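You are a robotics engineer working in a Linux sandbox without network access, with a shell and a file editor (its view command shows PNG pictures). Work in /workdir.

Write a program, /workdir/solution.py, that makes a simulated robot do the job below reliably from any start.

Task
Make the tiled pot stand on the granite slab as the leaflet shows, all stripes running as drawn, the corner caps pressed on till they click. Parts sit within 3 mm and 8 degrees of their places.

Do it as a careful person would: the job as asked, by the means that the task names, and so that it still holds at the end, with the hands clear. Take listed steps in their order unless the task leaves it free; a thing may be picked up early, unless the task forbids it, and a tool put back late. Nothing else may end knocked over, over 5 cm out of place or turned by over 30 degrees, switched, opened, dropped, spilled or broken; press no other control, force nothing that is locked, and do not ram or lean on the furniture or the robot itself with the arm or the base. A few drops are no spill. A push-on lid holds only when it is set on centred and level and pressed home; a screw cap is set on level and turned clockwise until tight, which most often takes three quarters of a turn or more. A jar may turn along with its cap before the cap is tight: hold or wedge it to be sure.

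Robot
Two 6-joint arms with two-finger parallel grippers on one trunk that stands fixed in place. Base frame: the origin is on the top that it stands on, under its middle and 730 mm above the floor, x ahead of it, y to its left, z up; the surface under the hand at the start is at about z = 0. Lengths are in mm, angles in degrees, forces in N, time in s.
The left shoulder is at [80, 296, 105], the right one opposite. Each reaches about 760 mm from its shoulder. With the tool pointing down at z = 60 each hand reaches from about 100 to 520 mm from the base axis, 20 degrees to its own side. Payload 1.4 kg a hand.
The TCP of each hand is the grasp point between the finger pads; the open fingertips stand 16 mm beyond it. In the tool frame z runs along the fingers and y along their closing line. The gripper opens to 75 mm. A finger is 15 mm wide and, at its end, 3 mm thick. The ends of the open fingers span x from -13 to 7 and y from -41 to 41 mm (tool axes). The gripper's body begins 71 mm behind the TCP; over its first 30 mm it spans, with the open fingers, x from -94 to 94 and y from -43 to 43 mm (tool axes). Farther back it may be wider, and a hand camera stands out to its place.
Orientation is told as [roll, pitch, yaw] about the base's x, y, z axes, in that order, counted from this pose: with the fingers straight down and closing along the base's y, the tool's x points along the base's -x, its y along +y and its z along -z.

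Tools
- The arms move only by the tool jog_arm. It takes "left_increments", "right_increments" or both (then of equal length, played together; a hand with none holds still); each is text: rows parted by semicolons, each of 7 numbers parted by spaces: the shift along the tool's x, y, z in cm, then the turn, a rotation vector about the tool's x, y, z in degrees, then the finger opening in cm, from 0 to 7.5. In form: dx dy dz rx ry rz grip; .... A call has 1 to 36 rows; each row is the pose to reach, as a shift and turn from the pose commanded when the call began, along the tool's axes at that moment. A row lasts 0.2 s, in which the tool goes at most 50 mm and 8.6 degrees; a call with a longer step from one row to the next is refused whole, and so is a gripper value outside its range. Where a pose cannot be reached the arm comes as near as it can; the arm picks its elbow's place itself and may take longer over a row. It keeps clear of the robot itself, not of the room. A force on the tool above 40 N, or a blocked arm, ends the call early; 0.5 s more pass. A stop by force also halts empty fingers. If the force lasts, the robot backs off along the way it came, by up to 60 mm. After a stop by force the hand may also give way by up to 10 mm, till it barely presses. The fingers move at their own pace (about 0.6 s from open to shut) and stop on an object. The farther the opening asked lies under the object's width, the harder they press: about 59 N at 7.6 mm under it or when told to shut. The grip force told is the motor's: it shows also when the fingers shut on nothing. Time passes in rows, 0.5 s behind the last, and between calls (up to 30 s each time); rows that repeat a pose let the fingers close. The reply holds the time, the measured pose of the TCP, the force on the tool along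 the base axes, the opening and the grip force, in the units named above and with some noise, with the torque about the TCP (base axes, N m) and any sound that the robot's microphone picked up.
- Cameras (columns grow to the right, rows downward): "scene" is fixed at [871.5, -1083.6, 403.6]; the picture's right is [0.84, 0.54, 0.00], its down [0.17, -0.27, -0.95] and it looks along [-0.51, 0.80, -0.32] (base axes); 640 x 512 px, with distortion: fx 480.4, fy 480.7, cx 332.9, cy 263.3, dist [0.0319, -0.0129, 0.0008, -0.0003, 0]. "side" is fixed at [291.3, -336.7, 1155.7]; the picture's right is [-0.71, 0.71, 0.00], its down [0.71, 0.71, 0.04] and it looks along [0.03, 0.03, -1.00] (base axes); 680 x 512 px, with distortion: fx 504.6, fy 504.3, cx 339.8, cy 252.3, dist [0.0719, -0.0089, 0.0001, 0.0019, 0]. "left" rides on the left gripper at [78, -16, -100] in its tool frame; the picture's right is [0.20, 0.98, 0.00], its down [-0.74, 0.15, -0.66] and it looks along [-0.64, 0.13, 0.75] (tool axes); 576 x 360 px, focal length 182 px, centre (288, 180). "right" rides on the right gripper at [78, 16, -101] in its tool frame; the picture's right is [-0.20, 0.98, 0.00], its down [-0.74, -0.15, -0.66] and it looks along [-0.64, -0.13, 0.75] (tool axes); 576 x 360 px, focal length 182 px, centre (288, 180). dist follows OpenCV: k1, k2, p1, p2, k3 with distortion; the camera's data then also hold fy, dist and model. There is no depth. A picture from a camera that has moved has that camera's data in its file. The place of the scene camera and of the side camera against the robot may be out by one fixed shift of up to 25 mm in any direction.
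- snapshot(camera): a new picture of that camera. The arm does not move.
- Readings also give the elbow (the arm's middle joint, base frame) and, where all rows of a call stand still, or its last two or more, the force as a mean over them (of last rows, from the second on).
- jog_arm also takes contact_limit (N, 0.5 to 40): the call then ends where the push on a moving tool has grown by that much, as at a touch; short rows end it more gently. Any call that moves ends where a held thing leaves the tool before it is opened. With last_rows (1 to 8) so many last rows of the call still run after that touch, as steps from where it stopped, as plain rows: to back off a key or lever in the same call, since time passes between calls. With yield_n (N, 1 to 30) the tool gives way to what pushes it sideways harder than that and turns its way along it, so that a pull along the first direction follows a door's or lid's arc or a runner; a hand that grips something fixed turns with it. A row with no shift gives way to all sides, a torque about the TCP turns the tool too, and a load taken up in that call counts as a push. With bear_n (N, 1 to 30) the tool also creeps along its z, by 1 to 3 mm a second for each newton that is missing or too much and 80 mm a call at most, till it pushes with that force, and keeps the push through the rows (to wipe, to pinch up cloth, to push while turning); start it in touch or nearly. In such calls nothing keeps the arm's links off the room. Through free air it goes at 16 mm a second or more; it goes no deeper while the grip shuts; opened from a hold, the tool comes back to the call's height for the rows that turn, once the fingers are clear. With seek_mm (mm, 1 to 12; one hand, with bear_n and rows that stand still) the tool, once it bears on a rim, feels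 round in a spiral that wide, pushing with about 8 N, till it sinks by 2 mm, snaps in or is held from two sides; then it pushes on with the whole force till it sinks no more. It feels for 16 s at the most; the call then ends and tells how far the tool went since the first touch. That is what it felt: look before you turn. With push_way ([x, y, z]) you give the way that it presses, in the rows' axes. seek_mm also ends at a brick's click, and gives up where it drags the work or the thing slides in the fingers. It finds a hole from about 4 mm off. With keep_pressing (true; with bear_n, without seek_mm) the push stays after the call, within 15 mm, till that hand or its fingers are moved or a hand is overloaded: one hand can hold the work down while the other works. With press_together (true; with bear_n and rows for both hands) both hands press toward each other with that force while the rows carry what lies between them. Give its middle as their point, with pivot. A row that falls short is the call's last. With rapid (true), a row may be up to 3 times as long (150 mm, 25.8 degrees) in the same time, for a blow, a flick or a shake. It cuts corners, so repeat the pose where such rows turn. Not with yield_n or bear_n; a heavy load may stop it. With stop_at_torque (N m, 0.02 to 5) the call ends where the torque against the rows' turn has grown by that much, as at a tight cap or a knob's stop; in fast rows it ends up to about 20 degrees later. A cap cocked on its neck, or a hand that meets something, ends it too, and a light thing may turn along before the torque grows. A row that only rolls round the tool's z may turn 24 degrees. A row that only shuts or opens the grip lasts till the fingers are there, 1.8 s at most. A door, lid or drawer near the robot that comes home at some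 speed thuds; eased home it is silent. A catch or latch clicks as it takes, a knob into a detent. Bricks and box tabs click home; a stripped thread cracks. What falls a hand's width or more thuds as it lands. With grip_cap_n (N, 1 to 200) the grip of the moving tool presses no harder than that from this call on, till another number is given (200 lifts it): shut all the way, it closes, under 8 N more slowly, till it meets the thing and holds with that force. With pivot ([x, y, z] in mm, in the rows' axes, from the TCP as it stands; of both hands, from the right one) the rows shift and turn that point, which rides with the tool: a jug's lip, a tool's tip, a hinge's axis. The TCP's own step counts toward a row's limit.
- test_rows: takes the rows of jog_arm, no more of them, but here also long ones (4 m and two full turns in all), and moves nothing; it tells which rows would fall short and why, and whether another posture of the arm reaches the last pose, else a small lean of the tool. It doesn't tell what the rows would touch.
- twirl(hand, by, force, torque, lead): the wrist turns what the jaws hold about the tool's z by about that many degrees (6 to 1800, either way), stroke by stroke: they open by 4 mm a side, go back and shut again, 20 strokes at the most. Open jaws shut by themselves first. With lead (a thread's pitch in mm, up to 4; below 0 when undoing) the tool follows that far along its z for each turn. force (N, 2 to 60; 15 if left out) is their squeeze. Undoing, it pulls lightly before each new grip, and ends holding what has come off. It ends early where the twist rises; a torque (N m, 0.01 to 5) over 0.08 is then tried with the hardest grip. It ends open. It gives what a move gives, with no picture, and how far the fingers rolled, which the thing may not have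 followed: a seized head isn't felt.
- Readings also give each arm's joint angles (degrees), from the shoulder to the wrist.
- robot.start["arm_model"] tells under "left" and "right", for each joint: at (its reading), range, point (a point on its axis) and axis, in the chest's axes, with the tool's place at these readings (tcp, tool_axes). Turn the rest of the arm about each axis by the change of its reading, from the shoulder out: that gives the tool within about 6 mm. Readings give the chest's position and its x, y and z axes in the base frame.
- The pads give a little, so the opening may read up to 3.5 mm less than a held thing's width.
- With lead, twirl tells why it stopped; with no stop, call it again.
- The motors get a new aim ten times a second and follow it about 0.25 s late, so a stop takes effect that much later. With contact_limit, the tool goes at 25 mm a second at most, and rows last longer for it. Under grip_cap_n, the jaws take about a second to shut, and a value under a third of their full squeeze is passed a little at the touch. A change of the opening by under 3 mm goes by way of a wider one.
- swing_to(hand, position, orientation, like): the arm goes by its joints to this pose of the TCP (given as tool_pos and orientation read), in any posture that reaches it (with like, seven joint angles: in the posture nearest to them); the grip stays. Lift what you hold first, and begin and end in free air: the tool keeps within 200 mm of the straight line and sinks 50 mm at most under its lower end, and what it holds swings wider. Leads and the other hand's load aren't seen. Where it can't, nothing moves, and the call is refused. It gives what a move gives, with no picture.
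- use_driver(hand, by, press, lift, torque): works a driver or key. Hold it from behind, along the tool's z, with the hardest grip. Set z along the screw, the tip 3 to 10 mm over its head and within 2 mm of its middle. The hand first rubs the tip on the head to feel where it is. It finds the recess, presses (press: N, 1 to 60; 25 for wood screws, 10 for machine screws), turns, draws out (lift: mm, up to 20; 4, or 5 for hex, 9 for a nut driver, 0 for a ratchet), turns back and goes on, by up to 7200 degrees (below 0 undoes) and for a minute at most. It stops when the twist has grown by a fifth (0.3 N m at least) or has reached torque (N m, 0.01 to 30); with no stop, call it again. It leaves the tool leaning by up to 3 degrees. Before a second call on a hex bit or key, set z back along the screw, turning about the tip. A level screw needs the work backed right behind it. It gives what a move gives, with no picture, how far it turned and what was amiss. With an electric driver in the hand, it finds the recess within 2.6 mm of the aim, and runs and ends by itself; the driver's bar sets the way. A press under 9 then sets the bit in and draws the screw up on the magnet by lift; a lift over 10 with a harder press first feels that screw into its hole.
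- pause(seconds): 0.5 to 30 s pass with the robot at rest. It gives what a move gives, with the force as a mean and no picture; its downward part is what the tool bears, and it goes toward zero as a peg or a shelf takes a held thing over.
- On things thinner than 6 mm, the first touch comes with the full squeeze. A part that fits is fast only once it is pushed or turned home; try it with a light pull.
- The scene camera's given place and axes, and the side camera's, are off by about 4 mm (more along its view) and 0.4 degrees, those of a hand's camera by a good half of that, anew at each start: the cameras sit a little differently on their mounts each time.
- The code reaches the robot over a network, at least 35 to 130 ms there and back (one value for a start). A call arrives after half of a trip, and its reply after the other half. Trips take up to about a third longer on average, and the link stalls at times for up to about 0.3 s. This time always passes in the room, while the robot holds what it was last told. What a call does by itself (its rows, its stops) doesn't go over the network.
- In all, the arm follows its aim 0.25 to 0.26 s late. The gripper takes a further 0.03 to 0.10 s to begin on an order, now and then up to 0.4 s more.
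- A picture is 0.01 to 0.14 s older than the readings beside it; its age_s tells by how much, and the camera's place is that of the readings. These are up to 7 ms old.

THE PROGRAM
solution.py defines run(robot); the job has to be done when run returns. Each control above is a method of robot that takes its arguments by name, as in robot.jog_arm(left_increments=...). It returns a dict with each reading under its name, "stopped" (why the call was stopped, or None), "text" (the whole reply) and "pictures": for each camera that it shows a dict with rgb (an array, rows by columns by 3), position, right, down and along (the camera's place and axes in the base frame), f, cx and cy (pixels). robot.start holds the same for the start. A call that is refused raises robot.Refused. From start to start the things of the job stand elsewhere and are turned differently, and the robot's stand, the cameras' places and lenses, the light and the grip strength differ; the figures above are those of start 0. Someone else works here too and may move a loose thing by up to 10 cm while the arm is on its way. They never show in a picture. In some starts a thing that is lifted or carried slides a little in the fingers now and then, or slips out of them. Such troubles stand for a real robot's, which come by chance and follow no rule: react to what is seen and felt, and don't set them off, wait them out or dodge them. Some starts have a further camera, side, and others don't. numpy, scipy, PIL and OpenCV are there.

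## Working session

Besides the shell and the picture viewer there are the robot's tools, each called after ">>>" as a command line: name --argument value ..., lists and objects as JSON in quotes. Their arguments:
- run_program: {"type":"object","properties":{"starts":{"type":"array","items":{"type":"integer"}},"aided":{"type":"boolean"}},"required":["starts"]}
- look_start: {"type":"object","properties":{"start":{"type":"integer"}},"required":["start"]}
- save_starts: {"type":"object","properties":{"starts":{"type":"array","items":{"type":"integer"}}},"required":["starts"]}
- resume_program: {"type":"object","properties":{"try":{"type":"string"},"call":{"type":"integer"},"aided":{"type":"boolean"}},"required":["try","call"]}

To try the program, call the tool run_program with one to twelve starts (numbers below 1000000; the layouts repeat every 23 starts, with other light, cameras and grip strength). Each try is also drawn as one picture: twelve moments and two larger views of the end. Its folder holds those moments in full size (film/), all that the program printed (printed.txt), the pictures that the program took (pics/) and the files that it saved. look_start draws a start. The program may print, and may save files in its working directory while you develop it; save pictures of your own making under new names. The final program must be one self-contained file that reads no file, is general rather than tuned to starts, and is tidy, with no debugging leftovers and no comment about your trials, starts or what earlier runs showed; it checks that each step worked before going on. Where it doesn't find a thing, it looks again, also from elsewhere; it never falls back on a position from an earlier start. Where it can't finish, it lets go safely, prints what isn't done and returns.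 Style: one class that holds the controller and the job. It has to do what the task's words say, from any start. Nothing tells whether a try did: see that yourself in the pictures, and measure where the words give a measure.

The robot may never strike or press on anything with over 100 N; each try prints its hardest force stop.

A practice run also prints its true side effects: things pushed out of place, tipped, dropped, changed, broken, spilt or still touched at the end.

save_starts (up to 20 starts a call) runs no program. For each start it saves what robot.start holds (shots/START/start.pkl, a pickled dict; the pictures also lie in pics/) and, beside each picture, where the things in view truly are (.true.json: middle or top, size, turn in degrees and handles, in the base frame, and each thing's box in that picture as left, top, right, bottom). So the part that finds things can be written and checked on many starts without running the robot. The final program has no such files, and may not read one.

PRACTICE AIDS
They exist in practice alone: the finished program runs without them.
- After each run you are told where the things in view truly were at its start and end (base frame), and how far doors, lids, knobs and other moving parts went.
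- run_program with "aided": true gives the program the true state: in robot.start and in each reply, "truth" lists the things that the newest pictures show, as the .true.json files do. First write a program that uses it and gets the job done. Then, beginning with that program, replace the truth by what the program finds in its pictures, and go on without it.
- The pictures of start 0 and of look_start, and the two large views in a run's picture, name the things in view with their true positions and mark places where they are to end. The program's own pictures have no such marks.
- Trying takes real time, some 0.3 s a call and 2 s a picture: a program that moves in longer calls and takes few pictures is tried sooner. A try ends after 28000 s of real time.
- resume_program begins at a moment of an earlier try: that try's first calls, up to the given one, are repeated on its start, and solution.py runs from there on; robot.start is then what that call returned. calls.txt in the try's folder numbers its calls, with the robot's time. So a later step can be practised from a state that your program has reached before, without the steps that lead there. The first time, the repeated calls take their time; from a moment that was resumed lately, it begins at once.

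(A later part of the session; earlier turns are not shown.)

```bash
cd /workdir/dev; cat src/b_vision.py
```

```text
def hand_mask(mount, opening):
    """1 where the camera sees past its own gripper."""
    mask = np.zeros(PICTURE, np.uint8)
    mask[3:-3, 3:-3] = 1
    fingers = project(carry(inverse(mount), finger_corners(opening)))
    for finger in fingers:
        for section in range(len(FINGER) - 1):
            fill_hull(mask, finger[section:section + 2].reshape(-1, 2), 0)
    body = [(x, y, z) for x in (-92, 12) for y in (-45, 45) for z in (-62, -100)]
    fill_hull(mask, project(carry(inverse(mount), np.array(body, float))), 0)
    return cv2.erode(mask, np.ones((5, 5), np.uint8))


def finger_edges(opening):
    """The fingers' outline as their own camera sees it, in the tool frame."""
    edges = []
    for sign, finger in zip((1, -1), finger_corners(opening)):
        for start, end, dark in ((finger[0, 3], finger[1, 3], (0, -sign, 0)),
                                 (finger[1, 3], finger[2, 3], (0, -sign, 0)),
                                 (finger[0, 2], finger[0, 3], (0, 0, -1)),
                                 (finger[0, 2], finger[0, 0], (0, sign, 0)),
                                 (finger[0, 0], finger[1, 0], (0, sign, 0))):
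            trim = 0.2 * (end - start)
            edges.append(straight_edge(start + trim, end - trim, dark, spacing=2))
    return np.vstack(edges)


def quarters(eye):
    """The four quarter turns, each with the eye as it is seen from the turned frame."""
    return [(turn, turn[:3, :3].T @ eye) for turn in spin(2, np.arange(4) * 90.0)]


def slab_edges(eye, ribs=True):
    """The slab's rim and the sides of its ribs as they show to an eye in its frame."""
    edges = []
    for turn, (_, ahead, above) in quarters(eye):
        y, z = ((SLAB_HALF, SLAB_BOTTOM + BEVEL / 2) if ahead > SLAB_HALF
                else (SLAB_HALF - BEVEL, SLAB_TOP))
        lines = [straight_edge((-94, y, z), (94, y, z), (0, 1, 0), LIGHT, 5)]
        for rib, cell in itertools.product((-1.5, -0.5, 0.5, 1.5), (-1, 0, 1)) if ribs else ():
            slant = (rib * PITCH - ahead) / (above - SLAB_TOP)
            y, z = np.add((rib * PITCH, SLAB_TOP), max(RIB, key=lambda at: at[0] + slant * at[1]))
            lines.append(straight_edge((cell * PITCH - 18, y, z), (cell * PITCH + 18, y, z),
                                       (0, -1, 0), LIGHT, 6))
        edges.append(moved_edges(turn, np.vstack(lines)))
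    return np.vstack(edges)


def part_edges(kind, eye, foot=False, inlaid=False):
    """A part's outline and stripes as they show to an eye in its frame.

    On the table its foot shows too; inlaid, a tile is brighter than the joints round it.
    """
    if kind == "cap":
        radius, toward = HALF[kind][0], np.arctan2(eye[1], eye[0])
        half = np.linspace(-1.35, 1.35, 14)
        sides = [straight_edge(radius * way + (0, 0, 2), radius * way + (0, 0, THICKNESS - 2),
                               way, BRASS, 2)
                 for way in np.outer((1, -1), (-np.sin(toward), np.cos(toward), 0))]
        return np.vstack([round_edge((0, 0, THICKNESS), radius, toward + np.pi + half, 1, BRASS),
                          round_edge((0, 0, THICKNESS), radius + BEVEL, toward + half, 1, ANY),
                          round_edge((0, 0, 0), radius, toward + half, 1, BRASS), *sides])
    edges, bands, top = [], BANDS.get(kind, ()), THICKNESS - BEVEL / 2
    for index, (turn, (_, ahead, _)) in enumerate(quarters(eye)):
        along, out = HALF[kind][::-1] if index % 2 else HALF[kind]
        side = (ahead - out) * THICKNESS * FOCUS / length(eye) ** 2       # its breadth in pixels
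        lines = [straight_edge((2 - along, out, z), (along - 2, out, z), (0, 1, 0),
                               LIGHT if inlaid and bands else ANY, 1.5 if along < 10 else 4)
                 for z, shows in ((top, not 0 < side < 2.5), (0, foot and side > 0)) if shows]
        for (limit, inner), (_, outer) in zip(bands, bands[1:]):
            if abs(inner - outer) > 0.25 and (kind == "centre" or index % 2 == 0):
                half = (limit if kind == "centre" else along) - 2
                lines.append(straight_edge((-half, limit, THICKNESS), (half, limit, THICKNESS),
                                           (0, np.sign(inner - outer), 0), LIGHT, 4))
        if kind == "strip" and index % 2 == 0:
            lines.append(round_edge((DOWEL, 0, top), HOLE_RADIUS, np.arange(18) * np.pi / 9, -1, ANY))
        edges += [moved_edges(turn, line) for line in lines]
    return np.vstack(edges)


def unhidden(eye, edges, parts):
    """Which edge samples none of these parts hides or crowds."""
    seen = np.ones(len(edges), bool)
    for part in parts:
        seen &= ~hidden(eye, edges[:, :3], part.pose, half_size(part.kind) + 1)
    return seen


def top_view(view, height, scale, span):
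    """The picture laid out on a level plane round the camera.

    Returns the image, where it is valid, and the plane's point at its first pixel.
    """
    corner = view.camera[:2, 3] - span
    steps = np.arange(0, 2 * span, scale)
    x, y = np.meshgrid(corner[0] + steps, corner[1] + steps)
    pixels = project(carry(inverse(view.camera), np.stack([x, y, 0 * x + height], axis=-1)))
    return sample(view.image, pixels), sample(view.clear, pixels) > 0.99, corner


def best_matches(image, patterns, floor, spacing, most):
    """Peaks of the correlation with any (pattern, mask), as (score, column, row, index)."""
    size = len(patterns[0][0])
    scores = np.nan_to_num([cv2.matchTemplate(image, pattern, cv2.TM_CCOEFF_NORMED, mask=mask)
                            for pattern, mask in patterns], posinf=0, neginf=0)
    score = scores.max(axis=0)
    peaks = (score >= cv2.dilate(score, np.ones((spacing, spacing), np.uint8))) & (score > floor)
    found = [(score[row, column], column + size / 2 - 0.5, row + size / 2 - 0.5,
              scores[:, row, column].argmax()) for row, column in zip(*np.nonzero(peaks))]
    return sorted(found, reverse=True)[:most]


def turned_grid(half, scale, yaw):
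    """x and y, in a turned frame, of the pixels of a square pattern."""
    steps = np.arange(-half, half + 0.01, scale, dtype=np.float32)
    x, y = np.meshgrid(steps, steps)
    cosine, sine = np.float32(np.cos(np.radians(yaw))), np.float32(np.sin(np.radians(yaw)))
    return x * cosine + y * sine, y * cosine - x * sine


def fit_slab(view, guess, placed, spread, reaches=(5, 3, 2, 1.5)):
    """Refines the slab's pose by its own edges and those of the parts placed on it.

    The fit is sound if the edges meet the picture's in both directions, at the rim and inside.
    """
    eye = (inverse(guess) @ view.camera)[:3, 3]
    groups = [(None, slab_edges(eye))] + [
        (part, moved_edges(part.pose, part_edges(part.kind, carry(inverse(part.pose), eye[None])[0], inlaid=True)))
        for part in placed if part.kind != "cap"]
    blockers = list(placed)
    if view.held is not None:
        blockers.append(Record(kind=view.held.kind, pose=inverse(guess) @ view.tool @ view.held.pose))
    edges = np.vstack([edges[unhidden(eye, edges, [part for part in blockers if part is not owner])]
                       for owner, edges in groups])
    fit = fit_pose(view, inverse(view.camera) @ guess, edges, spread, reaches)
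    fit.sound = fit.count > 50
    if fit.sound:
        group = 2 * (np.abs(fit.edges[:, :2]).max(axis=1) > SLAB_HALF - 1) + (
            np.abs(fit.edges[:, 3]) > 0.7)
        fit.groups = [(int(np.sum(group == k)), round(float(fit.met[group == k].mean()), 2)) for k in range(4) if np.any(group == k)]  #dbg
        fit.sound = all(fit.met[group == k].mean() > 0.5 for k in range(4) if np.sum(group == k) > 9)
    return fit


def find_slab(view, placed=(), yaws=np.arange(0, 90, 7.5), least=120):
    """Finds the slab anywhere in a picture, from a rough place of the camera."""
    scale = 5.0
    top, valid, corner = top_view(view, SLAB_TOP, scale, 620)
    grey = top.mean(axis=2)
    grey[~valid] = np.median(grey[valid])
    patterns = []
    for yaw in yaws:
        x, y = turned_grid(150, scale, yaw)
        points = np.stack([x, y, 0 * x + SLAB_TOP + 1], axis=-1)
        bright = np.maximum(np.abs(x), np.abs(y)) < SLAB_HALF
        for part in placed:
            if part.kind == "strip":
                bright &= box_distance(points, part.pose, half_size("strip")) > 0
        patterns.append((np.float32(bright), None))
    fits, spread = [], (30, 30, 25, 4, 4, 10)
    for _, column, row, index in best_matches(grey, patterns, 0.4, 15, 3):
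        guess = flat(*(corner + scale * np.array([column, row])), yaws[index])
        pose = inverse(view.camera) @ guess
        rim = fit_pose(view, pose, slab_edges(inverse(pose)[:3, 3], ribs=False), spread,
                       (14, 10, 6, 4))
        fits += [fit_slab(view, start, placed, spread, (8, 6, 4, 3, 2, 1.5))
                 for start in (guess, view.camera @ rim.pose)]
    fits = [fit for fit in fits if fit.count > least and fit.share > (0.65 if placed else 0.8)
            and lean(view.camera @ fit.pose) < 10]
    return max(fits, key=lambda fit: fit.count, default=None)


def find_leaflet(views, slab):
    """The leaflet's frame, from its bright foot of known width on the dark table."""
    scale, yaws = 5.0, np.arange(-70, 70.1, 2.0)
    x, y = np.meshgrid(np.arange(0, 1100, scale), np.arange(-850, 850, scale))
    ground = np.stack([x, y, 0 * x], axis=-1)
    weight = np.full(x.shape, 1e-3)
    total = 0.5 * weight
    for view in views:
        seen = carry(inverse(view.camera), ground)
        pixels = project(seen)
        near = (sample(view.clear, pixels) > 0.99) * (300 / length(seen)) ** 4
        shade = sample(view.image, pixels).mean(axis=2) / view.table
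        total += near * np.clip(2 * (shade - 1.25), 0, 1)
        weight += near
    bright = np.float32(total / weight)
    bright[box_distance(ground, slab, np.full(3, SLAB_HALF + 10)) <= 0] = 0
    scores = []
    for yaw in yaws:
        depth, side = turned_grid(340, scale, yaw)
        side = np.abs(side) - LEAFLET_HALF
        areas = ((1, (side < 0) & (depth > 0) & (depth < 35)),
                 (-1, (side < 60) & (depth < 0) & (depth > -35)),
                 (-0.4, (side > 0) & (side < 40) & (depth > 0) & (depth < 25)),
                 (-0.6, (side > 20) & (side < 100) & (depth > 0) & (depth < 120)))
        kernel = sum(sign * area / area.sum() for sign, area in areas)
        scores.append(cv2.filter2D(bright, -1, np.float32(kernel)))
    far = np.maximum(length(ground - slab[:3, 3]) - 350, 0)
    scores = (np.array(scores) - far / 1500) * (x > 250)
    index, row, column = np.unravel_index(scores.argmax(), scores.shape)
    debug("leaflet", x[row, column], y[row, column], yaws[index], float(scores.max()), float((scores * (np.hypot(x - x[row, column], y - y[row, column]) > 150)).max()))  #dbg
    return flat(x[row, column], y[row, column], yaws[index]) if scores.max() > 0.3 else None


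@lru_cache(None)
def appearance(kind, yaw, scale, blur):
    """A part on the table as seen from above, with each pixel's distance outside it."""
    half = np.ceil((1.2 * max(HALF[kind]) + 7) / scale) * scale
    x, y = np.abs(turned_grid(half, scale / 2, yaw))
    out = (np.hypot(x, y) - HALF[kind][0] if kind == "cap"
           else np.maximum(x - HALF[kind][0], y - HALF[kind][1]))
    image = np.float32(out < 0)
    if kind in BANDS:
        limits, shades = np.transpose(BANDS[kind] + ((np.inf, TABLE_SHADE),))
        across = np.where((out > 0) | (kind == "centre"), np.maximum(x, y), y)
        image = np.float32(shades[np.searchsorted(limits, across)])
    return cv2.GaussianBlur(image, (0, 0), 2 * blur / scale)[::2, ::2].copy(), out[::2, ::2]


def stand_out(view, kind, colours):
    """The colour feature in which a kind of part differs most from the table."""
    red, green, blue = np.moveaxis(colours / view.tint / view.table, -1, 0)
    if kind == "cap":
        return np.float32(np.clip((red + green) / 2 - 1.4 * blue, 0, 0.6))
    if kind == "strip":
        return np.float32(np.clip((red - green) / (red + green + 0.3) - 0.01, 0, 0.11))
    return np.float32(np.minimum((red + green + blue) / 3, 5))


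def resemblance(view, kind, pose, strict=False):
    """How well the picture shows a part of this kind at a pose in the camera's frame, 0 to 1.

    A strict judgement wants nearly all of the part in view, and in its usual colour.
    """
    whole = 0.85 if strict else 0.4
    blur = round(max(1, 1.1 * length(pose[:3, 3]) / FOCUS))
    pattern, out = appearance(kind, 0, 1.5, blur)
    steps = 1.5 * (np.arange(len(out)) - len(out) // 2)
    x, y = np.meshgrid(steps, steps)
    upper, lower = (project(carry(pose, np.stack([x, y, 0 * x + z], axis=-1)))
                    for z in (THICKNESS, 0))
    colours, clear = sample(view.image, upper), sample(view.clear, upper) > 0.99
    inside, ring = clear & (out < -2), clear & (out > 3) & (out < 9)
    if inside.sum() < whole * np.sum(out < -2) or not ring.any():
        return 0.0
    value = stand_out(view, kind, colours)
    red, green, blue = colours[inside].mean(axis=0) / view.tint / view.table
    view.colour = (float((red - blue) / (red + blue)), float(green))  #dbg
    low, high, dark, bright = COLOURS[kind]
    if strict and not (low < (red - blue) / (red + blue + 1e-6) < high and dark < green < bright):
        return 0.0
    if kind in BANDS:
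        shading = np.linalg.qr(np.c_[x[inside], y[inside], np.ones(inside.sum())])[0]
        seen, drawn = (one[inside] - shading @ (one[inside] @ shading) for one in (value, pattern))
        return seen @ drawn / (length(seen) * length(drawn) + 1e-9)
    limit = max(np.median(value[inside]) / 2, 0.2 if kind == "cap" else 0.015)
    beside = np.minimum(value, stand_out(view, kind, sample(view.image, lower))) < limit
    ends = [beside[ring & (sign * x > HALF[kind][0])] for sign in (1, -1)]
    free = min(np.mean(zone) if len(zone) else 1 - whole / 2 for zone in [beside[ring]] + ends)
    return np.mean(value[inside] > limit) * min(1, 0.3 + free)


def match_holes(view, pose, slack):
    """A strip's pose in the camera's frame, moved so that its holes meet the picture's; or None."""
    along = np.arange(-86.0, 87)
    lines = np.stack(np.broadcast_arrays(along[:, None], (0, 6, -6), THICKNESS), axis=-1)
    pixels = project(carry(pose, lines))
    middle, *sides = np.moveaxis(sample(view.image, pixels), 1, 0)
    contrast = np.min([length(middle - side) / (length(side) + 5) for side in sides], axis=0)
    contrast *= (sample(view.clear, pixels) > 0.99).all(axis=1)
    contrast = np.minimum(contrast, 0.4)
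    plain, holes = np.convolve(contrast, np.ones(7) / 7, "same"), {}
    for place in (DOWEL, -DOWEL):
        peak = np.argmax(plain * (np.abs(along - place) < slack))
        if plain[peak] > 0.14:
            holes[place] = np.average(along, weights=contrast ** 2 * (np.abs(along - along[peak]) < 7))
    if not holes:
        return None
    top = pose @ shift(x=np.mean([seen - place for place, seen in holes.items()]), z=THICKNESS)
    if len(holes) == 2:
        top[:3, 3] *= 2 * DOWEL / (holes[DOWEL] - holes[-DOWEL])
    return top @ shift(z=-THICKNESS)


def fit_part(view, kind, guess, spread, reaches=(5, 3, 2, 1.5), others=(), strict=False,
             pivot=np.eye(4)):
    """Refines a part's world pose; the result tells how well the picture bears it out.

    spread counts along and about the axes of the pivot, a pose in the part's frame.
    """
    edges = part_edges(kind, (inverse(guess) @ view.camera)[:3, 3], guess[2, 3] < 8, bool(others))
    edges = edges[unhidden(view.camera[:3, 3], moved_edges(guess, edges), others)]
    edges, prior = moved_edges(inverse(pivot), edges), inverse(view.camera) @ guess @ pivot
    start, holed = prior, True
    if kind == "strip":
        start = fit_pose(view, prior, edges, np.multiply(spread, (0.01, 1, 0.01, 0.01, 0.01, 1)),
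                         reaches).pose
        matched = match_holes(view, start @ inverse(pivot), 5 * spread[0])
        holed = matched is not None
        start, reaches = matched @ pivot if holed else start, (4, 3, 2, 1.5)
    fit = fit_pose(view, prior, edges, spread, reaches, start)
    pose = fit.pose @ inverse(pivot)
    return Record(kind=kind, pose=view.camera @ pose, share=fit.share, count=fit.count,
                  likeness=holed * resemblance(view, kind, pose, strict),
                  sharpness=FOCUS / length(pose[:3, 3]))


def find_parts(view, span, stray=None):
    """The parts that lie on the table within span of the camera.

    With stray, the parts of that kind that lie any way up on or against the slab instead.
    """
    found, height = [], SLAB_TOP + RIDGE if stray else 0.0
    spread = (6, 6, 8, 6, 6, 6) if stray else (6, 6, 1.5, 0.3, 0.3, 6)
    for kinds, scale, step in ((TILES, 2.5, 10), (("cap",), 2.5, 180), (("strip",), 3.5, 4)):
        if stray and stray not in kinds:
            continue
        top, valid, corner = top_view(view, height + THICKNESS, scale, span)
        image = stand_out(view, kinds[0], top)
        image[~valid] = kinds is TILES
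        image += 0.01 * np.random.default_rng(0).standard_normal(image.shape, np.float32)
        choices = [(kind, yaw) for kind in ([stray] if stray else kinds)
                   for yaw in range(0, 90 if kind == "centre" else 180, step)]
        border = 12 if "strip" in kinds else 0 if stray in TILES else None
        patterns = [(pattern, None if border is None else np.float32(out < border))
                    for kind, yaw in choices for pattern, out in [appearance(kind, yaw, scale, 2)]]
        for _, column, row, index in best_matches(image, patterns, 0.5, int(25 / scale), 30):
            kind, yaw = choices[index]
            guess = flat(*(corner + scale * np.array([column, row])), yaw, height)
            if kind in ("grey", "cream") and not stray:
                trials = [(kind, guess @ spin(2, turn)) for kind in TILES[1:] for turn in (0, 90)]
                kind, guess = max(trials, key=lambda trial: resemblance(
                    view, trial[0], inverse(view.camera) @ trial[1], strict=True))
            part = fit_part(view, kind, guess, spread, (6, 4, 2.5, 1.5)[not stray:], strict=not stray)
            part.colour = getattr(view, "colour", None)  #dbg
            if part.likeness > 0.72 and part.share > 0.45:
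                found.append(part)
    return found


def along_ray(view, pose, height):
    """The pose, moved to this height along the ray on which the view shows it."""
    ray = (pose @ shift(z=THICKNESS / 2) - view.camera)[:3, 3]
    return shift(*ray * (height - pose[2, 3]) / ray[2]) @ pose


def sharpness(arm, postures, points):
    """Pixels to the mm with which each posture's camera would show each point."""
    cameras = tool_pose(arm, postures) @ arm.mount
    seen = carry(inverse(cameras), points)
    distance = length(seen)
    rise = np.maximum(cameras[:, 2, 3:] - points[:, 2], 0) / distance
    clear = sample(hand_mask(arm.mount, arm.opening), project(seen)) > 0.99
    return clear * FOCUS * np.sqrt(rise) / distance
```

```bash
cd /workdir/dev; cat src/d_motion.py src/f_plan.py harness.py
```

```text
# ---------------------------------------------------------------------------- the job
class PotStandBuilder:
    """Sees through the hand cameras, steers both arms by their joints and does the job."""

    def __init__(self, robot):
        self.robot = robot
        self.arms = [Record(name=name, side=side, finger_mount=camera_mount(side), grip=OPEN,
                            lag=np.array([FRICTION, FRICTION]), held=None, sights=[], rest=FOLDED,
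                            shunned=np.inf, unsure=True)
                     for name, side in SIDES.items()]
        self.clicks = 0                           # caps that have snapped on and stayed on
        self.lost = None                          # where a part last left the fingers
        self.read(robot.start)
        for arm in self.arms:
            set_model(arm, MODEL)
            arm.command = arm.q.copy()
        self.slab = self.leaflet = None
        self.slab_places, self.misfit = [], 0.0
        self.lookouts = lookout_postures()
        self.parts, self.placed = [], []          # loose in the world's frame, in the slab's
        self.slots = [Record(kind=kind, pose=spin(2, turn) @ flat(*place, SLAB_TOP), failures=0)
                      for kind, place in QUARTER.items()
                      for turn in range(0, 1 if kind == "centre" else 360, 90)]
        x, y = np.meshgrid(np.arange(-120.0, 860, 30), np.arange(-990.0, 991, 30))
        self.ground = np.c_[x.ravel(), y.ravel(), np.full(x.size, THICKNESS)]
        self.seen, self.interest = np.zeros(len(self.ground)), np.ones(len(self.ground))
        self.active, self.failed_picks = self.arms[0], []

    # ------------------------------------------------------------------------ moving
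    def other(self, arm):
        return self.arms[arm is self.arms[0]]

    def read(self, reply):
        for arm in self.arms:
            tool = shift(*reply[arm.name + "_tool_pos"])
            tool[:3, :3] = Rotation.from_euler(
                "xyz", reply[arm.name + "_orientation"], degrees=True).as_matrix()
            arm.q = solve_joints(arm.side, inverse(shoulder(arm.side)) @ tool @ spin(1, 180))
            arm.angles = list(reply[arm.name + "_joint angles"])
            arm.opening = reply[arm.name + "_gripper_width"]
            arm.force = np.array(reply[arm.name + "_ft_force"])
            if arm.held is not None and arm.opening < width(arm.held.kind) - 4.5:
                debug("LOST", arm.held.kind, arm.opening, tool[:3, 3])  #dbg
                self.lost, arm.held = tool_pose(arm, arm.q) @ arm.held.pose, None
        heard = str(reply.get("heard"))
        self.clicks += heard.count("snap") - heard.count("pop")
        if reply.get("heard"): debug("heard", heard, self.clicks)  #dbg
        return reply

    def settle(self, arm):
        """Commands the present posture outright, so that the command is known exactly."""
        arm.command = arm.q.copy()
        tool = shoulder(arm.side) @ links(arm.side, arm.command)[3] @ spin(1, 180)
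        turn = Rotation.from_matrix(tool[:3, :3]).as_euler("xyz", degrees=True)
        with suppress(self.robot.Refused):
            reply = self.read(self.robot.swing_to(hand=arm.name, position=tool[:3, 3].tolist(),
                                                  orientation=turn.tolist(), like=arm.angles))
            arm.unsure = bool(reply["stopped"])

    def play(self, arm, postures, grips=None, **options):
        """Commands one posture a row; tells whether all rows were played without a stop."""
        grips = np.full(len(postures), arm.grip) if grips is None else np.array(grips)
        for first in range(0, len(postures), 36):
            batch = postures[first:first + 36]
            steps = to_vector(inverse(links(arm.side, arm.command)[3]) @ links(arm.side, batch)[3])
            rows = np.c_[steps[:, :3] / 10, steps[:, 3:], grips[first:first + 36] / 10]
            text = ";".join(" ".join(f"{value:.4f}" for value in row) for row in rows)
            try:
                reply = self.read(self.robot.jog_arm(**{arm.name + "_increments": text}, **options))
            except self.robot.Refused:
                return False
            if reply["stopped"] or options or any("out of reach" in key for key in reply):
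                debug("stopped", arm.name, reply["stopped"], [k + ":" + str(reply[k]) for k in reply if "reach" in k or "seek" in k])  #dbg
                arm.command, arm.unsure = arm.q.copy(), True
                return False
            arm.command = batch[-1].copy()
        return True

    def clearance(self, arm, q, grip=None, held=None, other_q=None):
        """How far an arm in these postures stays from table, leaflet, robot and itself."""
        centres, radii = arm_balls(arm, q)
        grip = arm.grip if grip is None else grip
        floor = np.minimum((centres[..., 2] - radii).min(axis=-1), 3 * guard_room(arm.side, q, grip))
        tips = finger_corners(grip).reshape(-1, 3)
        if held is not None:
            tips = np.vstack([tips, carry(held.pose, outline(held.kind))])
        centres = np.concatenate([centres, carry(tool_pose(arm, q), tips)], axis=-2)
        radii = np.r_[radii, np.zeros(len(tips))]
        others, sizes = arm_balls(self.other(arm), self.other(arm).q if other_q is None else other_q)
        others, sizes = np.vstack([others, TRUNK[:, :3]]), np.r_[sizes, TRUNK[:, 3]]
        outer = len(BALLS[0]) + 2
        gaps = length(centres[..., outer:, None, :] - others) - radii[outer:, None] - sizes
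        room = np.minimum(floor, gaps.min(axis=(-1, -2)))
        if self.leaflet is not None:
            room = np.minimum(room, (leaflet_distance(centres, self.leaflet) - radii).min(axis=-1))
        return room

    def lowest(self, arm, q):
        """Height of the lowest point of the arm, the fingers and what they hold."""
        tips = finger_corners(arm.grip).reshape(-1, 3)
        if arm.held is not None:
            tips = np.vstack([tips, carry(arm.held.pose, outline(arm.held.kind))])
        centres, radii = arm_balls(arm, q)
        return np.minimum(carry(tool_pose(arm, q), tips)[..., 2].min(axis=-1),
                          (centres[..., 2] - radii + 8).min(axis=-1))

    def route(self, arm, goal, margin=20):
        """A free joint path to the goal, drawn in and raised as far as needed, or None."""
        ends = np.array([arm.command, goal])
        margin = min(margin, self.clearance(arm, ends, held=arm.held).min() - 2)
        floor = min(CARRY_HEIGHT - 8, self.lowest(arm, ends).min() - 2)
        slack = min(0, joint_room(ends).min() - 0.5)
        ends = to_polar(ends)
        for radius, rise, upright in itertools.product((600, 340, 270, 205), (0, 35, 80), (0, 1)):
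            via = ends.copy()
            via[:, 1] = np.minimum(via[:, 1], radius)
            if upright:
                via[:, 2:5] = to_polar(FOLDED)[2:5] - (50, 0, 0)
            via[:, 2] += rise
            path = from_polar(between([ends[0], *via, ends[1]], 24))
            if (joint_room(path).min() > slack and self.lowest(arm, path).min() >= floor
                    and self.clearance(arm, path, held=arm.held).min() >= margin):
                return path
        return None

    def follow(self, arm, path):
        """Runs along a joint path; tells whether the arm got to its end."""
        played = self.play(arm, paced(arm.side, path, 36, 7.5))
        miss = to_vector(inverse(tool_pose(arm, arm.q)) @ tool_pose(arm, arm.command))
        if not played or length(miss[:3]) > 20 or length(miss[3:]) > 4:
            debug("follow short", arm.q - path[-1])  #dbg
            arm.unsure = True
            return False
        return True

    def travel(self, arm, goal, margin=20):
        """Moves through free air to a posture; tells whether the arm got there."""
        self.rise(arm, CARRY_HEIGHT - 6, 8)
        if arm.unsure:
            self.settle(arm)
        path = self.route(arm, goal, margin)
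        if path is None: debug("no route", arm.name, arm.command, goal)  #dbg
        return path is not None and self.follow(arm, path)

    def lags(self, arm, way):
        """How far the joints trail their commands while they slide in these ways (+1, -1, 0)."""
        return way * arm.lag[(way < 0).astype(int), np.arange(6)]

    def line(self, arm, start, move, step):
        """Postures that carry the tool along a line, as far as its joints allow, led by their lag."""
        parts = np.linspace(0, 1, int(length(move) / step) + 2)
        path = joints_for(arm, np.array([shift(*part * np.array(move)) @ start for part in parts]))
        path = path[np.cumprod(joint_room(path) > -1.5, dtype=bool)]
        if len(path) < 2:
            return np.zeros((0, 6))
        slope = np.gradient(path, length(move) * parts[1], axis=0)
        path += self.lags(arm, np.sign(slope) * (np.abs(slope) > 0.015))
        return np.clip(path, JOINT_MIN - 1, JOINT_MAX + 1)

    def rise(self, arm, height=CARRY_HEIGHT, slack=1):
        """Lifts straight up till the lowest point of hand and load is at that height."""
        lift = height - self.lowest(arm, arm.q)
        if lift > slack:
            path = self.line(arm, tool_pose(arm, arm.q), (0, 0, lift), 2.5)
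            self.play(arm, np.vstack([arm.q, path[:3], path[4:-1:4], path[-1:]]))

    def descend(self, arm, pose, height, push=0.0):
        """Comes down on a pose with every joint sliding a known way, so that its lag is known.

        The run-up lies height above the pose; the command ends push below it.
        """
        if arm.unsure:
            self.rise(arm)
            self.settle(arm)
        heights = np.r_[np.linspace(height, 0, int(height / 3) + 2), -push]
        path = joints_for(arm, np.array([shift(z=z) @ pose for z in heights]))
        if joint_room(path).min() < -1.5:
            return False
        way = np.where(path[-2] < path[0] - 0.1, -1, 1)
        lag, run_up = self.lags(arm, way), way * np.clip(1.0 - np.abs(path[-2] - path[0]), 0.3, 1)
        tool = tool_pose(arm, arm.q)
        lift = pose[2, 3] + height - tool[2, 3]
        rows = np.vstack([arm.command, *self.line(arm, tool, (0, 0, lift), 5)[:99 * (lift > 3)]])
        lead = paced(arm.side, between([rows[-1], path[0] - run_up - lag]), 12, 5)
        rows = np.vstack([rows[1:], lead, path[0] - run_up + lag, path[0] - run_up / 2 + lag,
                          path + lag])
        if not self.play(arm, rows):
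            return False
        debug("descend", way * (path[-2] - arm.q), arm.lag[(way < 0).astype(int), np.arange(6)], arm.force)  #dbg
        if not push and arm.force[2] < 3.5:
            back = (way < 0).astype(int), np.arange(6)
            arm.lag[back] = np.clip(arm.lag[back] + 0.6 * way * (path[-2] - arm.q), -0.3, 1.3)
        return True

    def set_grip(self, arm, opening, ease=False):
        """Moves the fingers; with ease, the arm first eases off whatever it presses on."""
        grips = [arm.grip] * 2 * ease + [opening] * 2
        arm.grip = opening
        self.play(arm, np.array([arm.q if ease else arm.command] * len(grips)), grips)

    # ------------------------------------------------------------------------ planning
    def elbow_room(self, arm, q, grip, ignore=None):
        """How far fingers and gripper stay from the slab and the loose parts."""
        tools = tool_pose(arm, q)
        centres, radii = arm_balls(arm, q)
        points = np.concatenate([carry(tools, finger_skin(grip)), centres], axis=-2)
        radii = np.r_[np.zeros(points.shape[-2] - len(radii)), radii + 3]
        gaps = [box_distance(points, part.pose, half_size(part.kind))
                for part in self.parts if part is not ignore]
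        if ignore is None or ignore.pose[2, 3] < 5:
            gaps.append(self.slab_gap(points))
        else:                                          # the part lies on the slab
            gaps += [box_distance(points, part.pose, half_size(part.kind)) + 2
                     for part in self.on_slab() if not overlap(part, ignore) or part.kind != ignore.kind]
        return (np.min(gaps + [points[..., 2] + 20], axis=0) - radii).min(axis=-1)

    def strain(self, arm, tools, lift=34):
        """Postures for tool poses, and how awkward each is to reach and to lift from."""
        q = joints_for(arm, tools)
        lifted = joints_for(arm, shift(z=lift) @ tools)
        room = np.minimum(joint_room(q), joint_room(lifted))
        stretch = length(tools[..., :2, 3] - arm.base[:2, 3]) / 450
        return q, np.where(room > 2, 8 / np.maximum(room, 2) + stretch ** 2, np.inf)

    def grudge(self, arm, tools):
        """A cost on tool poses near those at which the arm has failed."""
        return sum(25 * (length(to_vector(inverse(tool) @ tools) / (25, 25, 25, 9, 9, 25)) < 1)
                   for tried, tool in self.failed_picks if tried is arm)

    def pick_costs(self, arm, part):
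        """What each of the part's grasps costs where it lies; infinite where it is barred."""
        poses, costs = grasps(part.kind)
        q, strain = self.strain(arm, part.pose @ poses)
        costs, able = costs + strain, np.isfinite(strain)
        if able.any():
            grip = width(part.kind) + 7
            room = self.clearance(arm, q[able], grip, other_q=self.other(arm).rest)
            near = self.elbow_room(arm, q[able], grip, part)
            costs[able] += np.where((room > 2) & (near > 1),
                                    20 / np.maximum(room, 2) + 6 / np.maximum(near, 1), np.inf)
        return costs

    def slot_costs(self, arm, kind, poses):
        """For each grasp the cost of its best free slot, with that slot and the part's turn."""
        slots = [slot for slot in self.slots if slot.kind == kind]
        turns = symmetries(kind)
        places = np.array([slot.pose @ turns for slot in slots]).reshape(-1, 4, 4)
        q, costs = self.strain(arm, self.slab @ places[:, None] @ poses)
        costs += 1.5 * np.repeat([slot.failures for slot in slots], len(turns))[:, None]
        tilt = -np.degrees(np.arcsin(poses[:, 2, 0]))
        costs[:, (tilt > 35) | (tilt < -29) | (np.abs(poses[:, 0, 3]) > 45)] = np.inf
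        if kind == "grey":
            costs += 2 * np.abs(poses[:, 1, 1])      # the fingers have more room along the stripes
        able = np.isfinite(costs)
        if able.any():
            room = self.clearance(arm, q[able], width(kind), other_q=self.other(arm).rest)
            costs[able] += np.where(room > 8, 40 / np.maximum(room, 8), np.inf)
        best = costs.argmin(axis=0)
        return costs.min(axis=0), [(slots[index // len(turns)], places[index]) for index in best]

    def free_spot(self, arm, kind, grasp):
        """The best free place on the table to set a part down for the next grasp, or None."""
        middle = self.ground[(self.seen > 0.3) & (self.ground[:, 0] > 100)] * (1, 1, 0)
        yaws = np.arange(0, 360, 30)
        spots = np.array([flat(x, y, yaw) for x, y, _ in middle for yaw in yaws])
        q, costs = self.strain(arm, spots @ grasp)
        spots, q, costs = (one[np.isfinite(costs)] for one in (spots, q, costs))
        gap = self.table_room(kind, spots)
        spots, q, costs = (one[gap > 12] for one in (spots, q, costs + 60 / np.maximum(gap, 12)))
        onward = 30 + length(spots[:, :3, 3] - self.slab[:3, 3]) / 30
        poses, own = grasps(kind)
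        for taker in self.arms:
            ending = own + self.slot_costs(taker, kind, poses)[0]
            chosen = np.argsort(ending)[:54 if kind == "cap" else 12]
            for index in chosen[np.isfinite(ending[chosen])]:
                onward = np.minimum(onward, ending[index] + self.strain(taker, spots @ poses[index])[1])
        for index in np.argsort(costs + onward)[:200]:
            if (self.clearance(arm, q[index], width(kind), other_q=self.other(arm).rest) > 5
                    and self.elbow_room(arm, q[index], width(kind) + 14) > 3):
                return spots[index], costs[index] + onward[index]
        return None, np.inf

    def table_room(self, kind, spots, ignore=None):
        """How far a part at these spots would lie from everything else."""
        points = carry(spots, outline(kind) + (0, 0, THICKNESS / 2))
        gaps = [box_distance(points, part.pose, half_size(part.kind))
                for part in self.parts if part is not ignore]
        gaps += [length(points[..., :2] - foot) - 120 for foot in ((0, 0), (60, 300), (60, -300))]
        gaps += [self.slab_gap(points) - 5, leaflet_distance(points, self.leaflet) - 30]
        return np.minimum(np.min(gaps, axis=(0, -1)), 40)

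    def choose_pick(self, kind):
        """The best (arm, part, grasp): straight to a slot if it can be, else by the table."""
        poses, options = grasps(kind)[0], []
        for arm in self.arms:
            ending = self.slot_costs(arm, kind, poses)[0]
            for part in self.loose(kind):
                costs = self.pick_costs(arm, part) + (arm is not self.active)
                costs += np.where(np.isfinite(ending), ending, 50) + self.grudge(arm, part.pose @ poses)
                costs -= 100 * (part.pose[2, 3] > 5)   # one that lies on the slab is in the way
                options += [(costs[index], arm, part, poses[index], np.isfinite(ending[index]))
                            for index in np.argsort(costs)[:4] if np.isfinite(costs[index])]
        for cost, arm, part, grasp, direct in sorted(options, key=lambda option: option[0])[:10]:
            if direct or self.free_spot(arm, kind, grasp)[0] is not None:
                debug("choose", kind, arm.name, part.pose[:2, 3], "tilt", float(180 - lean(grasp)), float(cost))  #dbg
                return arm, part, grasp
        return None

    def poke_costs(self, arm, part, move=(0, 0, 0)):
        """What each way of setting the shut fingertips on a part and sliding them costs."""
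        poses, costs = pokes()
        for tools in (part.pose @ poses, shift(*move) @ part.pose @ poses):
            q, strain = self.strain(arm, tools, lift=18)
            costs = costs + strain / 2
            able = np.isfinite(costs)
            if able.any():
                room = self.clearance(arm, q[able], 0, other_q=self.other(arm).rest)
                room = np.minimum(room, self.elbow_room(arm, q[able], 0, part) + 8)
                costs[able] += np.where(room > 1, 10 / np.maximum(room, 1), np.inf)
        return costs + self.grudge(arm, part.pose @ poses)

    def choose_drag(self, kind):
        """The best (arm, part, poke, move) to pull a part that lies too far off into reach."""
        options = []
        for arm, part in itertools.product(self.arms, self.loose(kind)):
            inward = (arm.base - part.pose)[:2, 3]
            if not 480 < length(inward) < 800:
                continue
            moves = []
            for turn, way in itertools.product(range(-45, 46, 15), (50, 90, 130, 170)):
                move = np.r_[way * spin(2, turn)[:2, :2] @ inward / length(inward), 0]
                spots = np.array([shift(*k * move) @ part.pose for k in np.linspace(0.2, 1, 9)])
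                room = self.table_room(kind, spots, part)
                moves.append((max(length(inward - move[:2]) - 540, 0) / 10 + way / 60
                              + 40 / max(room[-1], 1) + max(4 - room.min(), 0), move))
            for cost, move in sorted(moves, key=lambda pair: pair[0])[:4]:
                costs = self.poke_costs(arm, part, move) + cost
                options.append((costs.min(), arm, part, pokes()[0][costs.argmin()], move))
        best = min(options, key=lambda option: option[0], default=(np.inf,))
        return best[1:] if np.isfinite(best[0]) else None

# ======================= dev harness
import pickle as _pk, time as _time, traceback as _tb, os as _os
np.set_printoptions(precision=2, suppress=True, linewidth=200)
_DBG = Record(n=0, file=None, log=[], clock=0)
LIMIT = 1500; PATIENCE = 12
def debug(*a):
    line = f"[{_DBG.n}] " + " ".join(f"{x:.2f}" if isinstance(x, float) else str(x) for x in a)
    if _DBG.file: _DBG.file.write(line + "\n"); _DBG.file.flush()
    else: print(line)
class Logged:
    def __init__(s, robot):
        s.r = robot; s.Refused = robot.Refused; s.start = robot.start; s.f = open('log.pk', 'wb')
        _DBG.file = open('debug.txt', 'w'); s.put('start', {}, robot.start)
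    def put(s, n, k, r):
        if isinstance(r, dict):
            r = dict(r); r['pictures'] = {c: {a: (cv2.imencode('.png', b)[1] if a == 'rgb' else b) for a, b in p.items()} for c, p in r.get('pictures', {}).items()}
        _pk.dump((n, k, r), s.f); s.f.flush()
    def __getattr__(s, n):
        def f(**k):
            _DBG.n += 1
            try: r = getattr(s.r, n)(**k)
            except s.Refused as e:
                s.put(n, k, str(e)); debug('refused', n, str(e)[:200]); raise
            s.put(n, k, r)
            if r.get('clock', 0) > LIMIT: raise TimeoutError('dev limit')
            return r
        return f
def keep(job, name):
    if _DBG.file: _pk.dump({k: v for k, v in job.__dict__.items() if k != 'robot'}, open(f'state_{name}.pk', 'wb'))
def upgrade(j):
    for k, v in dict(clicks=0, lost=None, interest=np.ones(2211)).items(): j.__dict__.setdefault(k, v)
    for a in j.arms: a.__dict__.setdefault('unsure', True); a.__dict__.setdefault('shunned', np.inf)
    j.lookouts = lookout_postures()
def restore(job, path):
    r = job.robot; job.__dict__.update(_pk.load(open(path, 'rb'))); job.robot = r; job.__dict__.pop('views', None); upgrade(job)
    if 'clock' in r.start: job.read(r.start)
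    for a in job.arms: a.unsure = True
def main(job): job.work()
def run(robot):
    job = PotStandBuilder(Logged(robot)); t = _time.process_time()
    try: main(job)
    except Exception: print(_tb.format_exc()[-700:]); debug(_tb.format_exc())
    keep(job, 'end'); debug('cpu', _time.process_time() - t, 'rss', __import__('resource').getrusage(0).ru_maxrss // 1024)
```

```bash
cd /workdir/dev; cat src/e_look.py
```

```text
    # ------------------------------------------------------------------------ looking
    def look(self, arm):
        picture = self.robot.snapshot(camera=arm.name)["pictures"][arm.name]
        told = shift(*picture["position"])
        axes = np.transpose([picture[axis] for axis in ("right", "down", "along")])
        told[:3, :3] = Rotation.from_matrix(axes).as_matrix()
        arm.q = solve_joints(arm.side, inverse(shoulder(arm.side)) @ told
                             @ inverse(camera_mount(arm.side)))
        view = Record(arm=arm, q=arm.q.copy(), other_q=self.other(arm).q.copy(),
                      held=arm.held, opening=arm.opening, image=picture["rgb"])
        view.call = _DBG.n  #dbg
        self.situate(view)
        return view

    def situate(self, view):
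        """Works out from the arm's model where a picture was taken, and the table's shade."""
        view.tool = tool_pose(view.arm, view.q)
        view.camera = view.tool @ view.arm.mount
        view.clear = hand_mask(view.arm.mount, view.opening)
        top, valid, _ = top_view(view, 0, 8.0, 280)
        grey = top[valid].mean(axis=1)
        dark = top[valid][grey <= np.percentile(grey, 60)]
        view.table = float(np.median(dark.mean(axis=1)))
        view.tint = dark.mean(axis=0) / dark.mean()

    def in_sight(self, view, points):
        """Which points a view shows, past the arms, the mast and the leaflet."""
        eye = view.camera[:3, 3]
        seen = sample(view.clear, project(carry(inverse(view.camera), points))) > 0.99
        own, own_sizes = arm_balls(view.arm, view.q)
        others, sizes = arm_balls(self.other(view.arm), view.other_q)
        gripper = len(BALLS[3])
        centres = np.vstack([own[:-gripper], others, TRUNK[:, :3]])
        radii = np.r_[own_sizes[:-gripper], sizes, TRUNK[:, 3]]
        seen &= (segment_distance(centres[:, None], eye, points) > radii[:, None] - 8).all(axis=0)
        if self.leaflet is not None:
            rays = eye + np.linspace(0.05, 1, 20)[:, None, None] * (points - eye)
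            seen &= leaflet_distance(rays, self.leaflet).min(axis=0) > 0
        return seen

    def visit(self, arm, worth, margin=20):
        """Goes to the most worthwhile lookout that it can reach and takes a picture there."""
        order = np.argsort(-worth)[:150]
        order = order[worth[order] > 0]
        for index in order[self.clearance(arm, self.lookouts[order]) > margin][:12]:
            if self.travel(arm, self.lookouts[index], margin):
                return self.look(arm)
        return None

    # ------------------------------------------------------------------------ calibrating
    def note_slab(self, view):
        """Takes a view of the bare slab as a measurement for the arm's model."""
        fit = find_slab(view)
        if fit is None:
            return
        seen = view.camera @ fit.pose
        place = np.r_[seen[:2, 3], heading(seen)]
        self.slab_places = self.slab_places or [place]
        quarter = 90 * round((self.slab_places[-1][2] - place[2]) / 90)
        axes = np.kron(np.eye(2), spin(2, quarter)[:3, :3])
        spread = axes.T @ inverse(fit.information) @ axes
        spread += np.diag(np.square([0.8, 0.8, 0.8, 0.13, 0.13, 0.13]))
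        sight = Record(q=view.q, pose=fit.pose @ spin(2, quarter), place=len(self.slab_places) - 1,
                       weight=inverse(np.linalg.cholesky(spread)))
        view.arm.sights.append(sight)
        misfit, places, models = self.misfit, self.slab_places, [arm.model for arm in self.arms]
        self.adjust_models()
        if self.misfit > misfit + 22:                  # the slab has been moved
            debug("slab moved", self.misfit - misfit)  #dbg
            self.slab_places = places + [place + (0, 0, quarter)]
            sight.place += 1
            for arm, model in zip(self.arms, models):
                set_model(arm, model)
            self.adjust_models()

    def adjust_models(self):
        """Fits both arms' models and the slab's places to all views of the slab."""
        def misses(arm, model, places):
            set_model(arm, model)
            found = [(model - MODEL) / MODEL_SPREAD]
            if arm.sights:
                q, poses, weights, index = (np.array([getattr(sight, key) for sight in arm.sights])
                                            for key in ("q", "pose", "weight", "place"))
                slabs = np.array([flat(*place) for place in places.reshape(-1, 3)])[index]
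                miss = to_vector(inverse(tool_pose(arm, q) @ arm.mount @ poses) @ slabs)
                found += list(np.einsum("nij,nj->ni", weights, miss))
            return np.concatenate(found)

        def all_misses(values):
            *models, places = np.split(values, (len(MODEL), 2 * len(MODEL)))
            return np.concatenate([misses(arm, model, places)
                                   for arm, model in zip(self.arms, models)])

        values = np.concatenate([arm.model for arm in self.arms] + self.slab_places)
        for _ in range(2):
            miss = all_misses(values)
            slope = np.transpose([(all_misses(values + step) - miss) / 0.01
                                  for step in 0.01 * np.eye(len(values))])
            change = np.zeros(len(values))
            for _ in range(6):
                weighted = slope.T / np.sqrt(1 + ((miss + slope @ change) / 2) ** 2)
                change = -np.linalg.solve(weighted @ slope + 1e-6 * np.eye(len(values)),
                                          weighted @ miss)
            values = values + change
        self.misfit = np.sum(8 * (np.sqrt(1 + (all_misses(values) / 2) ** 2) - 1))
        self.slab_places = list(values[2 * len(MODEL):].reshape(-1, 3))
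        self.slab = flat(*self.slab_places[-1])
        debug("models", len(self.arms[0].sights), len(self.arms[1].sights), float(self.misfit))  #dbg

    def fit_fingers(self, arm, views):
        """Finds where the camera truly sits from the dark fingers in its pictures."""
        image = np.percentile([view.image for view in views], 88, axis=0).astype(np.float32)
        still = Record(image=image, clear=np.ones(PICTURE, np.float32))
        fit = fit_pose(still, inverse(camera_mount(arm.side)), finger_edges(views[-1].opening),
                       (5, 5, 5, 0.01, 0.01, 0.01), (10, 8, 5, 3, 2))
        debug("fingers", fit.share, (inverse(fit.pose) - camera_mount(arm.side))[:3, 3])  #dbg
        if fit.share > 0.6:
            arm.finger_mount = inverse(fit.pose)
            set_model(arm, arm.model)

    def fold(self, arm):
        """Draws an arm in and up where it stands, then turns it inward."""
        corners = [arm.command, np.r_[arm.command[0], FOLDED[1:5], arm.command[5]],
                   np.r_[FOLDED[:5], -110]]
        self.follow(arm, from_polar(between(to_polar(np.array(corners)))))

    def look_round(self):
        """The first pictures, from folded postures that need no knowledge of the room."""
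        views = []
        for arm in self.arms:
            self.fold(arm)
            self.settle(arm)
        for azimuth in (35, 15, 50):
            for arm in self.arms:
                for roll in (-110, -55, 0, 55, 110):
                    self.follow(arm, between([arm.command, np.r_[azimuth, FOLDED[1:5], roll]]))
                    views.append(self.look(arm))
                self.fit_fingers(arm, views[-5:])
                for view in views[-5:]:
                    self.situate(view)
                    self.note_slab(view)
            if self.slab is not None:
                for view in views:
                    self.situate(view)
                self.leaflet = find_leaflet(views, self.slab)
                if self.leaflet is not None:
                    return views
        raise LookupError("the slab or the leaflet is not to be seen")

    def park(self, arm):
        """Folds an arm to where it is least in the other's way."""
        if np.abs(arm.command - arm.rest).max() < 1 and length(self.slab[:2, 3] - arm.shunned) < 40:
            return
        postures = np.array([np.r_[azimuth, FOLDED[1:]] for azimuth in range(-135, 61, 15)])
        hands = tool_pose(arm, postures)[:, :2, 3]
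        away = (np.minimum(length(hands - self.slab[:2, 3]), 450)
                + np.minimum(length(hands - (250, 0)), 450) - 0.2 * np.abs(postures[:, 0]))
        order = np.argsort(-away)
        for index in order[self.clearance(arm, postures[order]) > 40]:
            if np.abs(arm.command - postures[index]).max() < 1 or self.travel(arm, postures[index]):
                arm.rest, arm.shunned = postures[index], self.slab[:2, 3]
                return

    def take_over(self, arm):
        """Makes way for an arm to work."""
        self.park(self.other(arm))
        self.active = arm
        return arm

    def calibrate(self, arm):
        """Views the slab from unlike postures, which shows how the arm truly stands."""
        points = carry(self.slab, np.array([(x, y, SLAB_TOP) for x in (-90, -30, 30, 90)
                                            for y in (-90, -30, 30, 90)]))
        scale = np.array([40, 35, 40, 25, 20, 70])
        views = []
        while len(views) < 14 and len(arm.sights) < 9 + (len(views) < 6) * 99:
            sharp = sharpness(arm, self.lookouts, points)
            tried = [sight.q for sight in arm.sights] + [view.q for view in views] + [FOLDED]
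            novelty = length((self.lookouts[:, None] - tried) / scale).min(axis=1)
            worth = (sharp > 0).mean(axis=1) ** 2 * np.minimum(sharp.mean(axis=1), 0.7) * novelty
            view = self.visit(arm, worth, 50 if len(arm.sights) < 3 else 35)
            if view is None:
                break
            views.append(view)
            self.note_slab(view)
        return views

    def survey(self):
        """Finds slab and leaflet, calibrates both arms and notes the parts seen meanwhile."""
        views = self.look_round()
        for arm in sorted(self.arms, key=lambda arm: -len(arm.sights)):
            views += self.calibrate(self.take_over(arm))
        for view in views:
            self.situate(view)
        leaflet = find_leaflet(views, self.slab)
        self.leaflet = self.leaflet if leaflet is None else leaflet
        for view in views:
            self.note_parts(view)

    # ------------------------------------------------------------------------ finding parts
    def slab_gap(self, points):
        return box_distance(points, self.slab, np.array([SLAB_HALF, SLAB_HALF, PIN_TOP / 2]))

    def on_slab(self):
        """The placed parts, in the world's frame."""
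        return [Record(kind=part.kind, pose=self.slab @ part.pose) for part in self.placed]

    def is_placed(self, view, part):
        """Whether what a view shows as a loose part may just be one of the placed ones."""
        middle = along_ray(view, part.pose, SLAB_TOP)[None, :3, 3] + (0, 0, THICKNESS / 2)
        return any(box_distance(middle, fixed.pose, half_size(fixed.kind))[0] < 0
                   and length((fixed.pose[:3, 3] - middle[0])[:2]) < (45 if fixed.kind == "strip" else 9)
                   for fixed in self.on_slab() if fixed.kind == part.kind)

    def drop(self, part):
        self.parts = [known for known in self.parts if known is not part]

    def note_parts(self, view, span=400, stray=None):
        """Adds the loose parts that a picture shows to the known ones."""
        shown = self.in_sight(view, self.ground) & (
            np.abs(self.ground - view.camera[:3, 3])[:, :2].max(axis=1) < span - 60)
        self.seen = np.maximum(self.seen, shown * sharpness(view.arm, view.q[None], self.ground)[0])
        found = [part for part in find_parts(view, span)
                 if self.slab_gap(carry(part.pose, 0.7 * outline(part.kind))).min() > 0]
        if stray and (self.slab_gap(self.ground[shown]) < 0).any():
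            found += [part for part in find_parts(view, span, stray)
                      if part.sharpness > 0.55 and part.pose[2, 3] > 5
                      and self.slab_gap(carry(part.pose, outline(stray))).min() < 10
                      and not self.is_placed(view, part)]
        for part in found:
            corners = carry(part.pose, 0.7 * outline(part.kind) + (0, 0, THICKNESS))
            if self.in_sight(view, corners).mean() < 0.6:
                continue
            rivals = [known for known in self.parts if overlap(known, part)]
            if all(part.sharpness > min(0.85 * known.sharpness, 0.7) for known in rivals):
                self.parts = [known for known in self.parts if not overlap(known, part)] + [part]

    def loose(self, kind):
        return [part for part in self.parts if part.kind == kind]

    def doubt(self, pose):
        """Marks the surroundings of a place as worth another look."""
        near = length(self.ground[:, :2] - pose[:2, 3]) < 140
        self.seen[near], self.interest[near] = 0, 5

    def search(self, kind):
        """Looks over what it has not yet seen well, till it knows one more such part."""
        reach = np.min([length(self.ground - arm.base[:3, 3]) for arm in self.arms], axis=0)
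        weight = self.interest * (leaflet_distance(self.ground, self.leaflet) > 5) * (reach < 800)
        weight /= 1 + (length(self.ground - self.slab[:3, 3]) / 330) ** 4
        wanted = np.where((self.slab_gap(self.ground) < 15) & (self.interest > 1), 0.7, 0.45)
        known = len(self.loose(kind))
        for _ in range(14):
            cells = np.flatnonzero(weight * (wanted - self.seen) > 0.002)
            if not len(cells):
                break
            sharp = [np.minimum(sharpness(arm, self.lookouts, self.ground[cells]), wanted[cells])
                     for arm in self.arms]
            gains = [(np.maximum(one - np.maximum(self.seen[cells], 0.2), 0) @ weight[cells])
                     * (1.3 if arm is self.active else 1) for arm, one in zip(self.arms, sharp)]
            index = int(np.argmax([gain.max() for gain in gains]))
            arm = self.take_over(self.arms[index])
            view = self.visit(arm, gains[index])
            if view is None:
                weight[cells] *= np.where(sharp[index][gains[index].argmax()] > 0.2, 0.3, 1)
                continue
            self.note_parts(view, stray=kind if wanted.max() > 0.5 else None)
            weight *= np.where(sharpness(arm, view.q[None], self.ground)[0] > 0.3, 0.4, 1)
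            debug("search", kind, arm.name, float(gains[index].max()), len(self.parts))  #dbg
            if len(self.loose(kind)) > known:
                return
        self.seen = np.minimum(self.seen, 0.31)       # the next search begins afresh
        self.doubt(self.slab)
```

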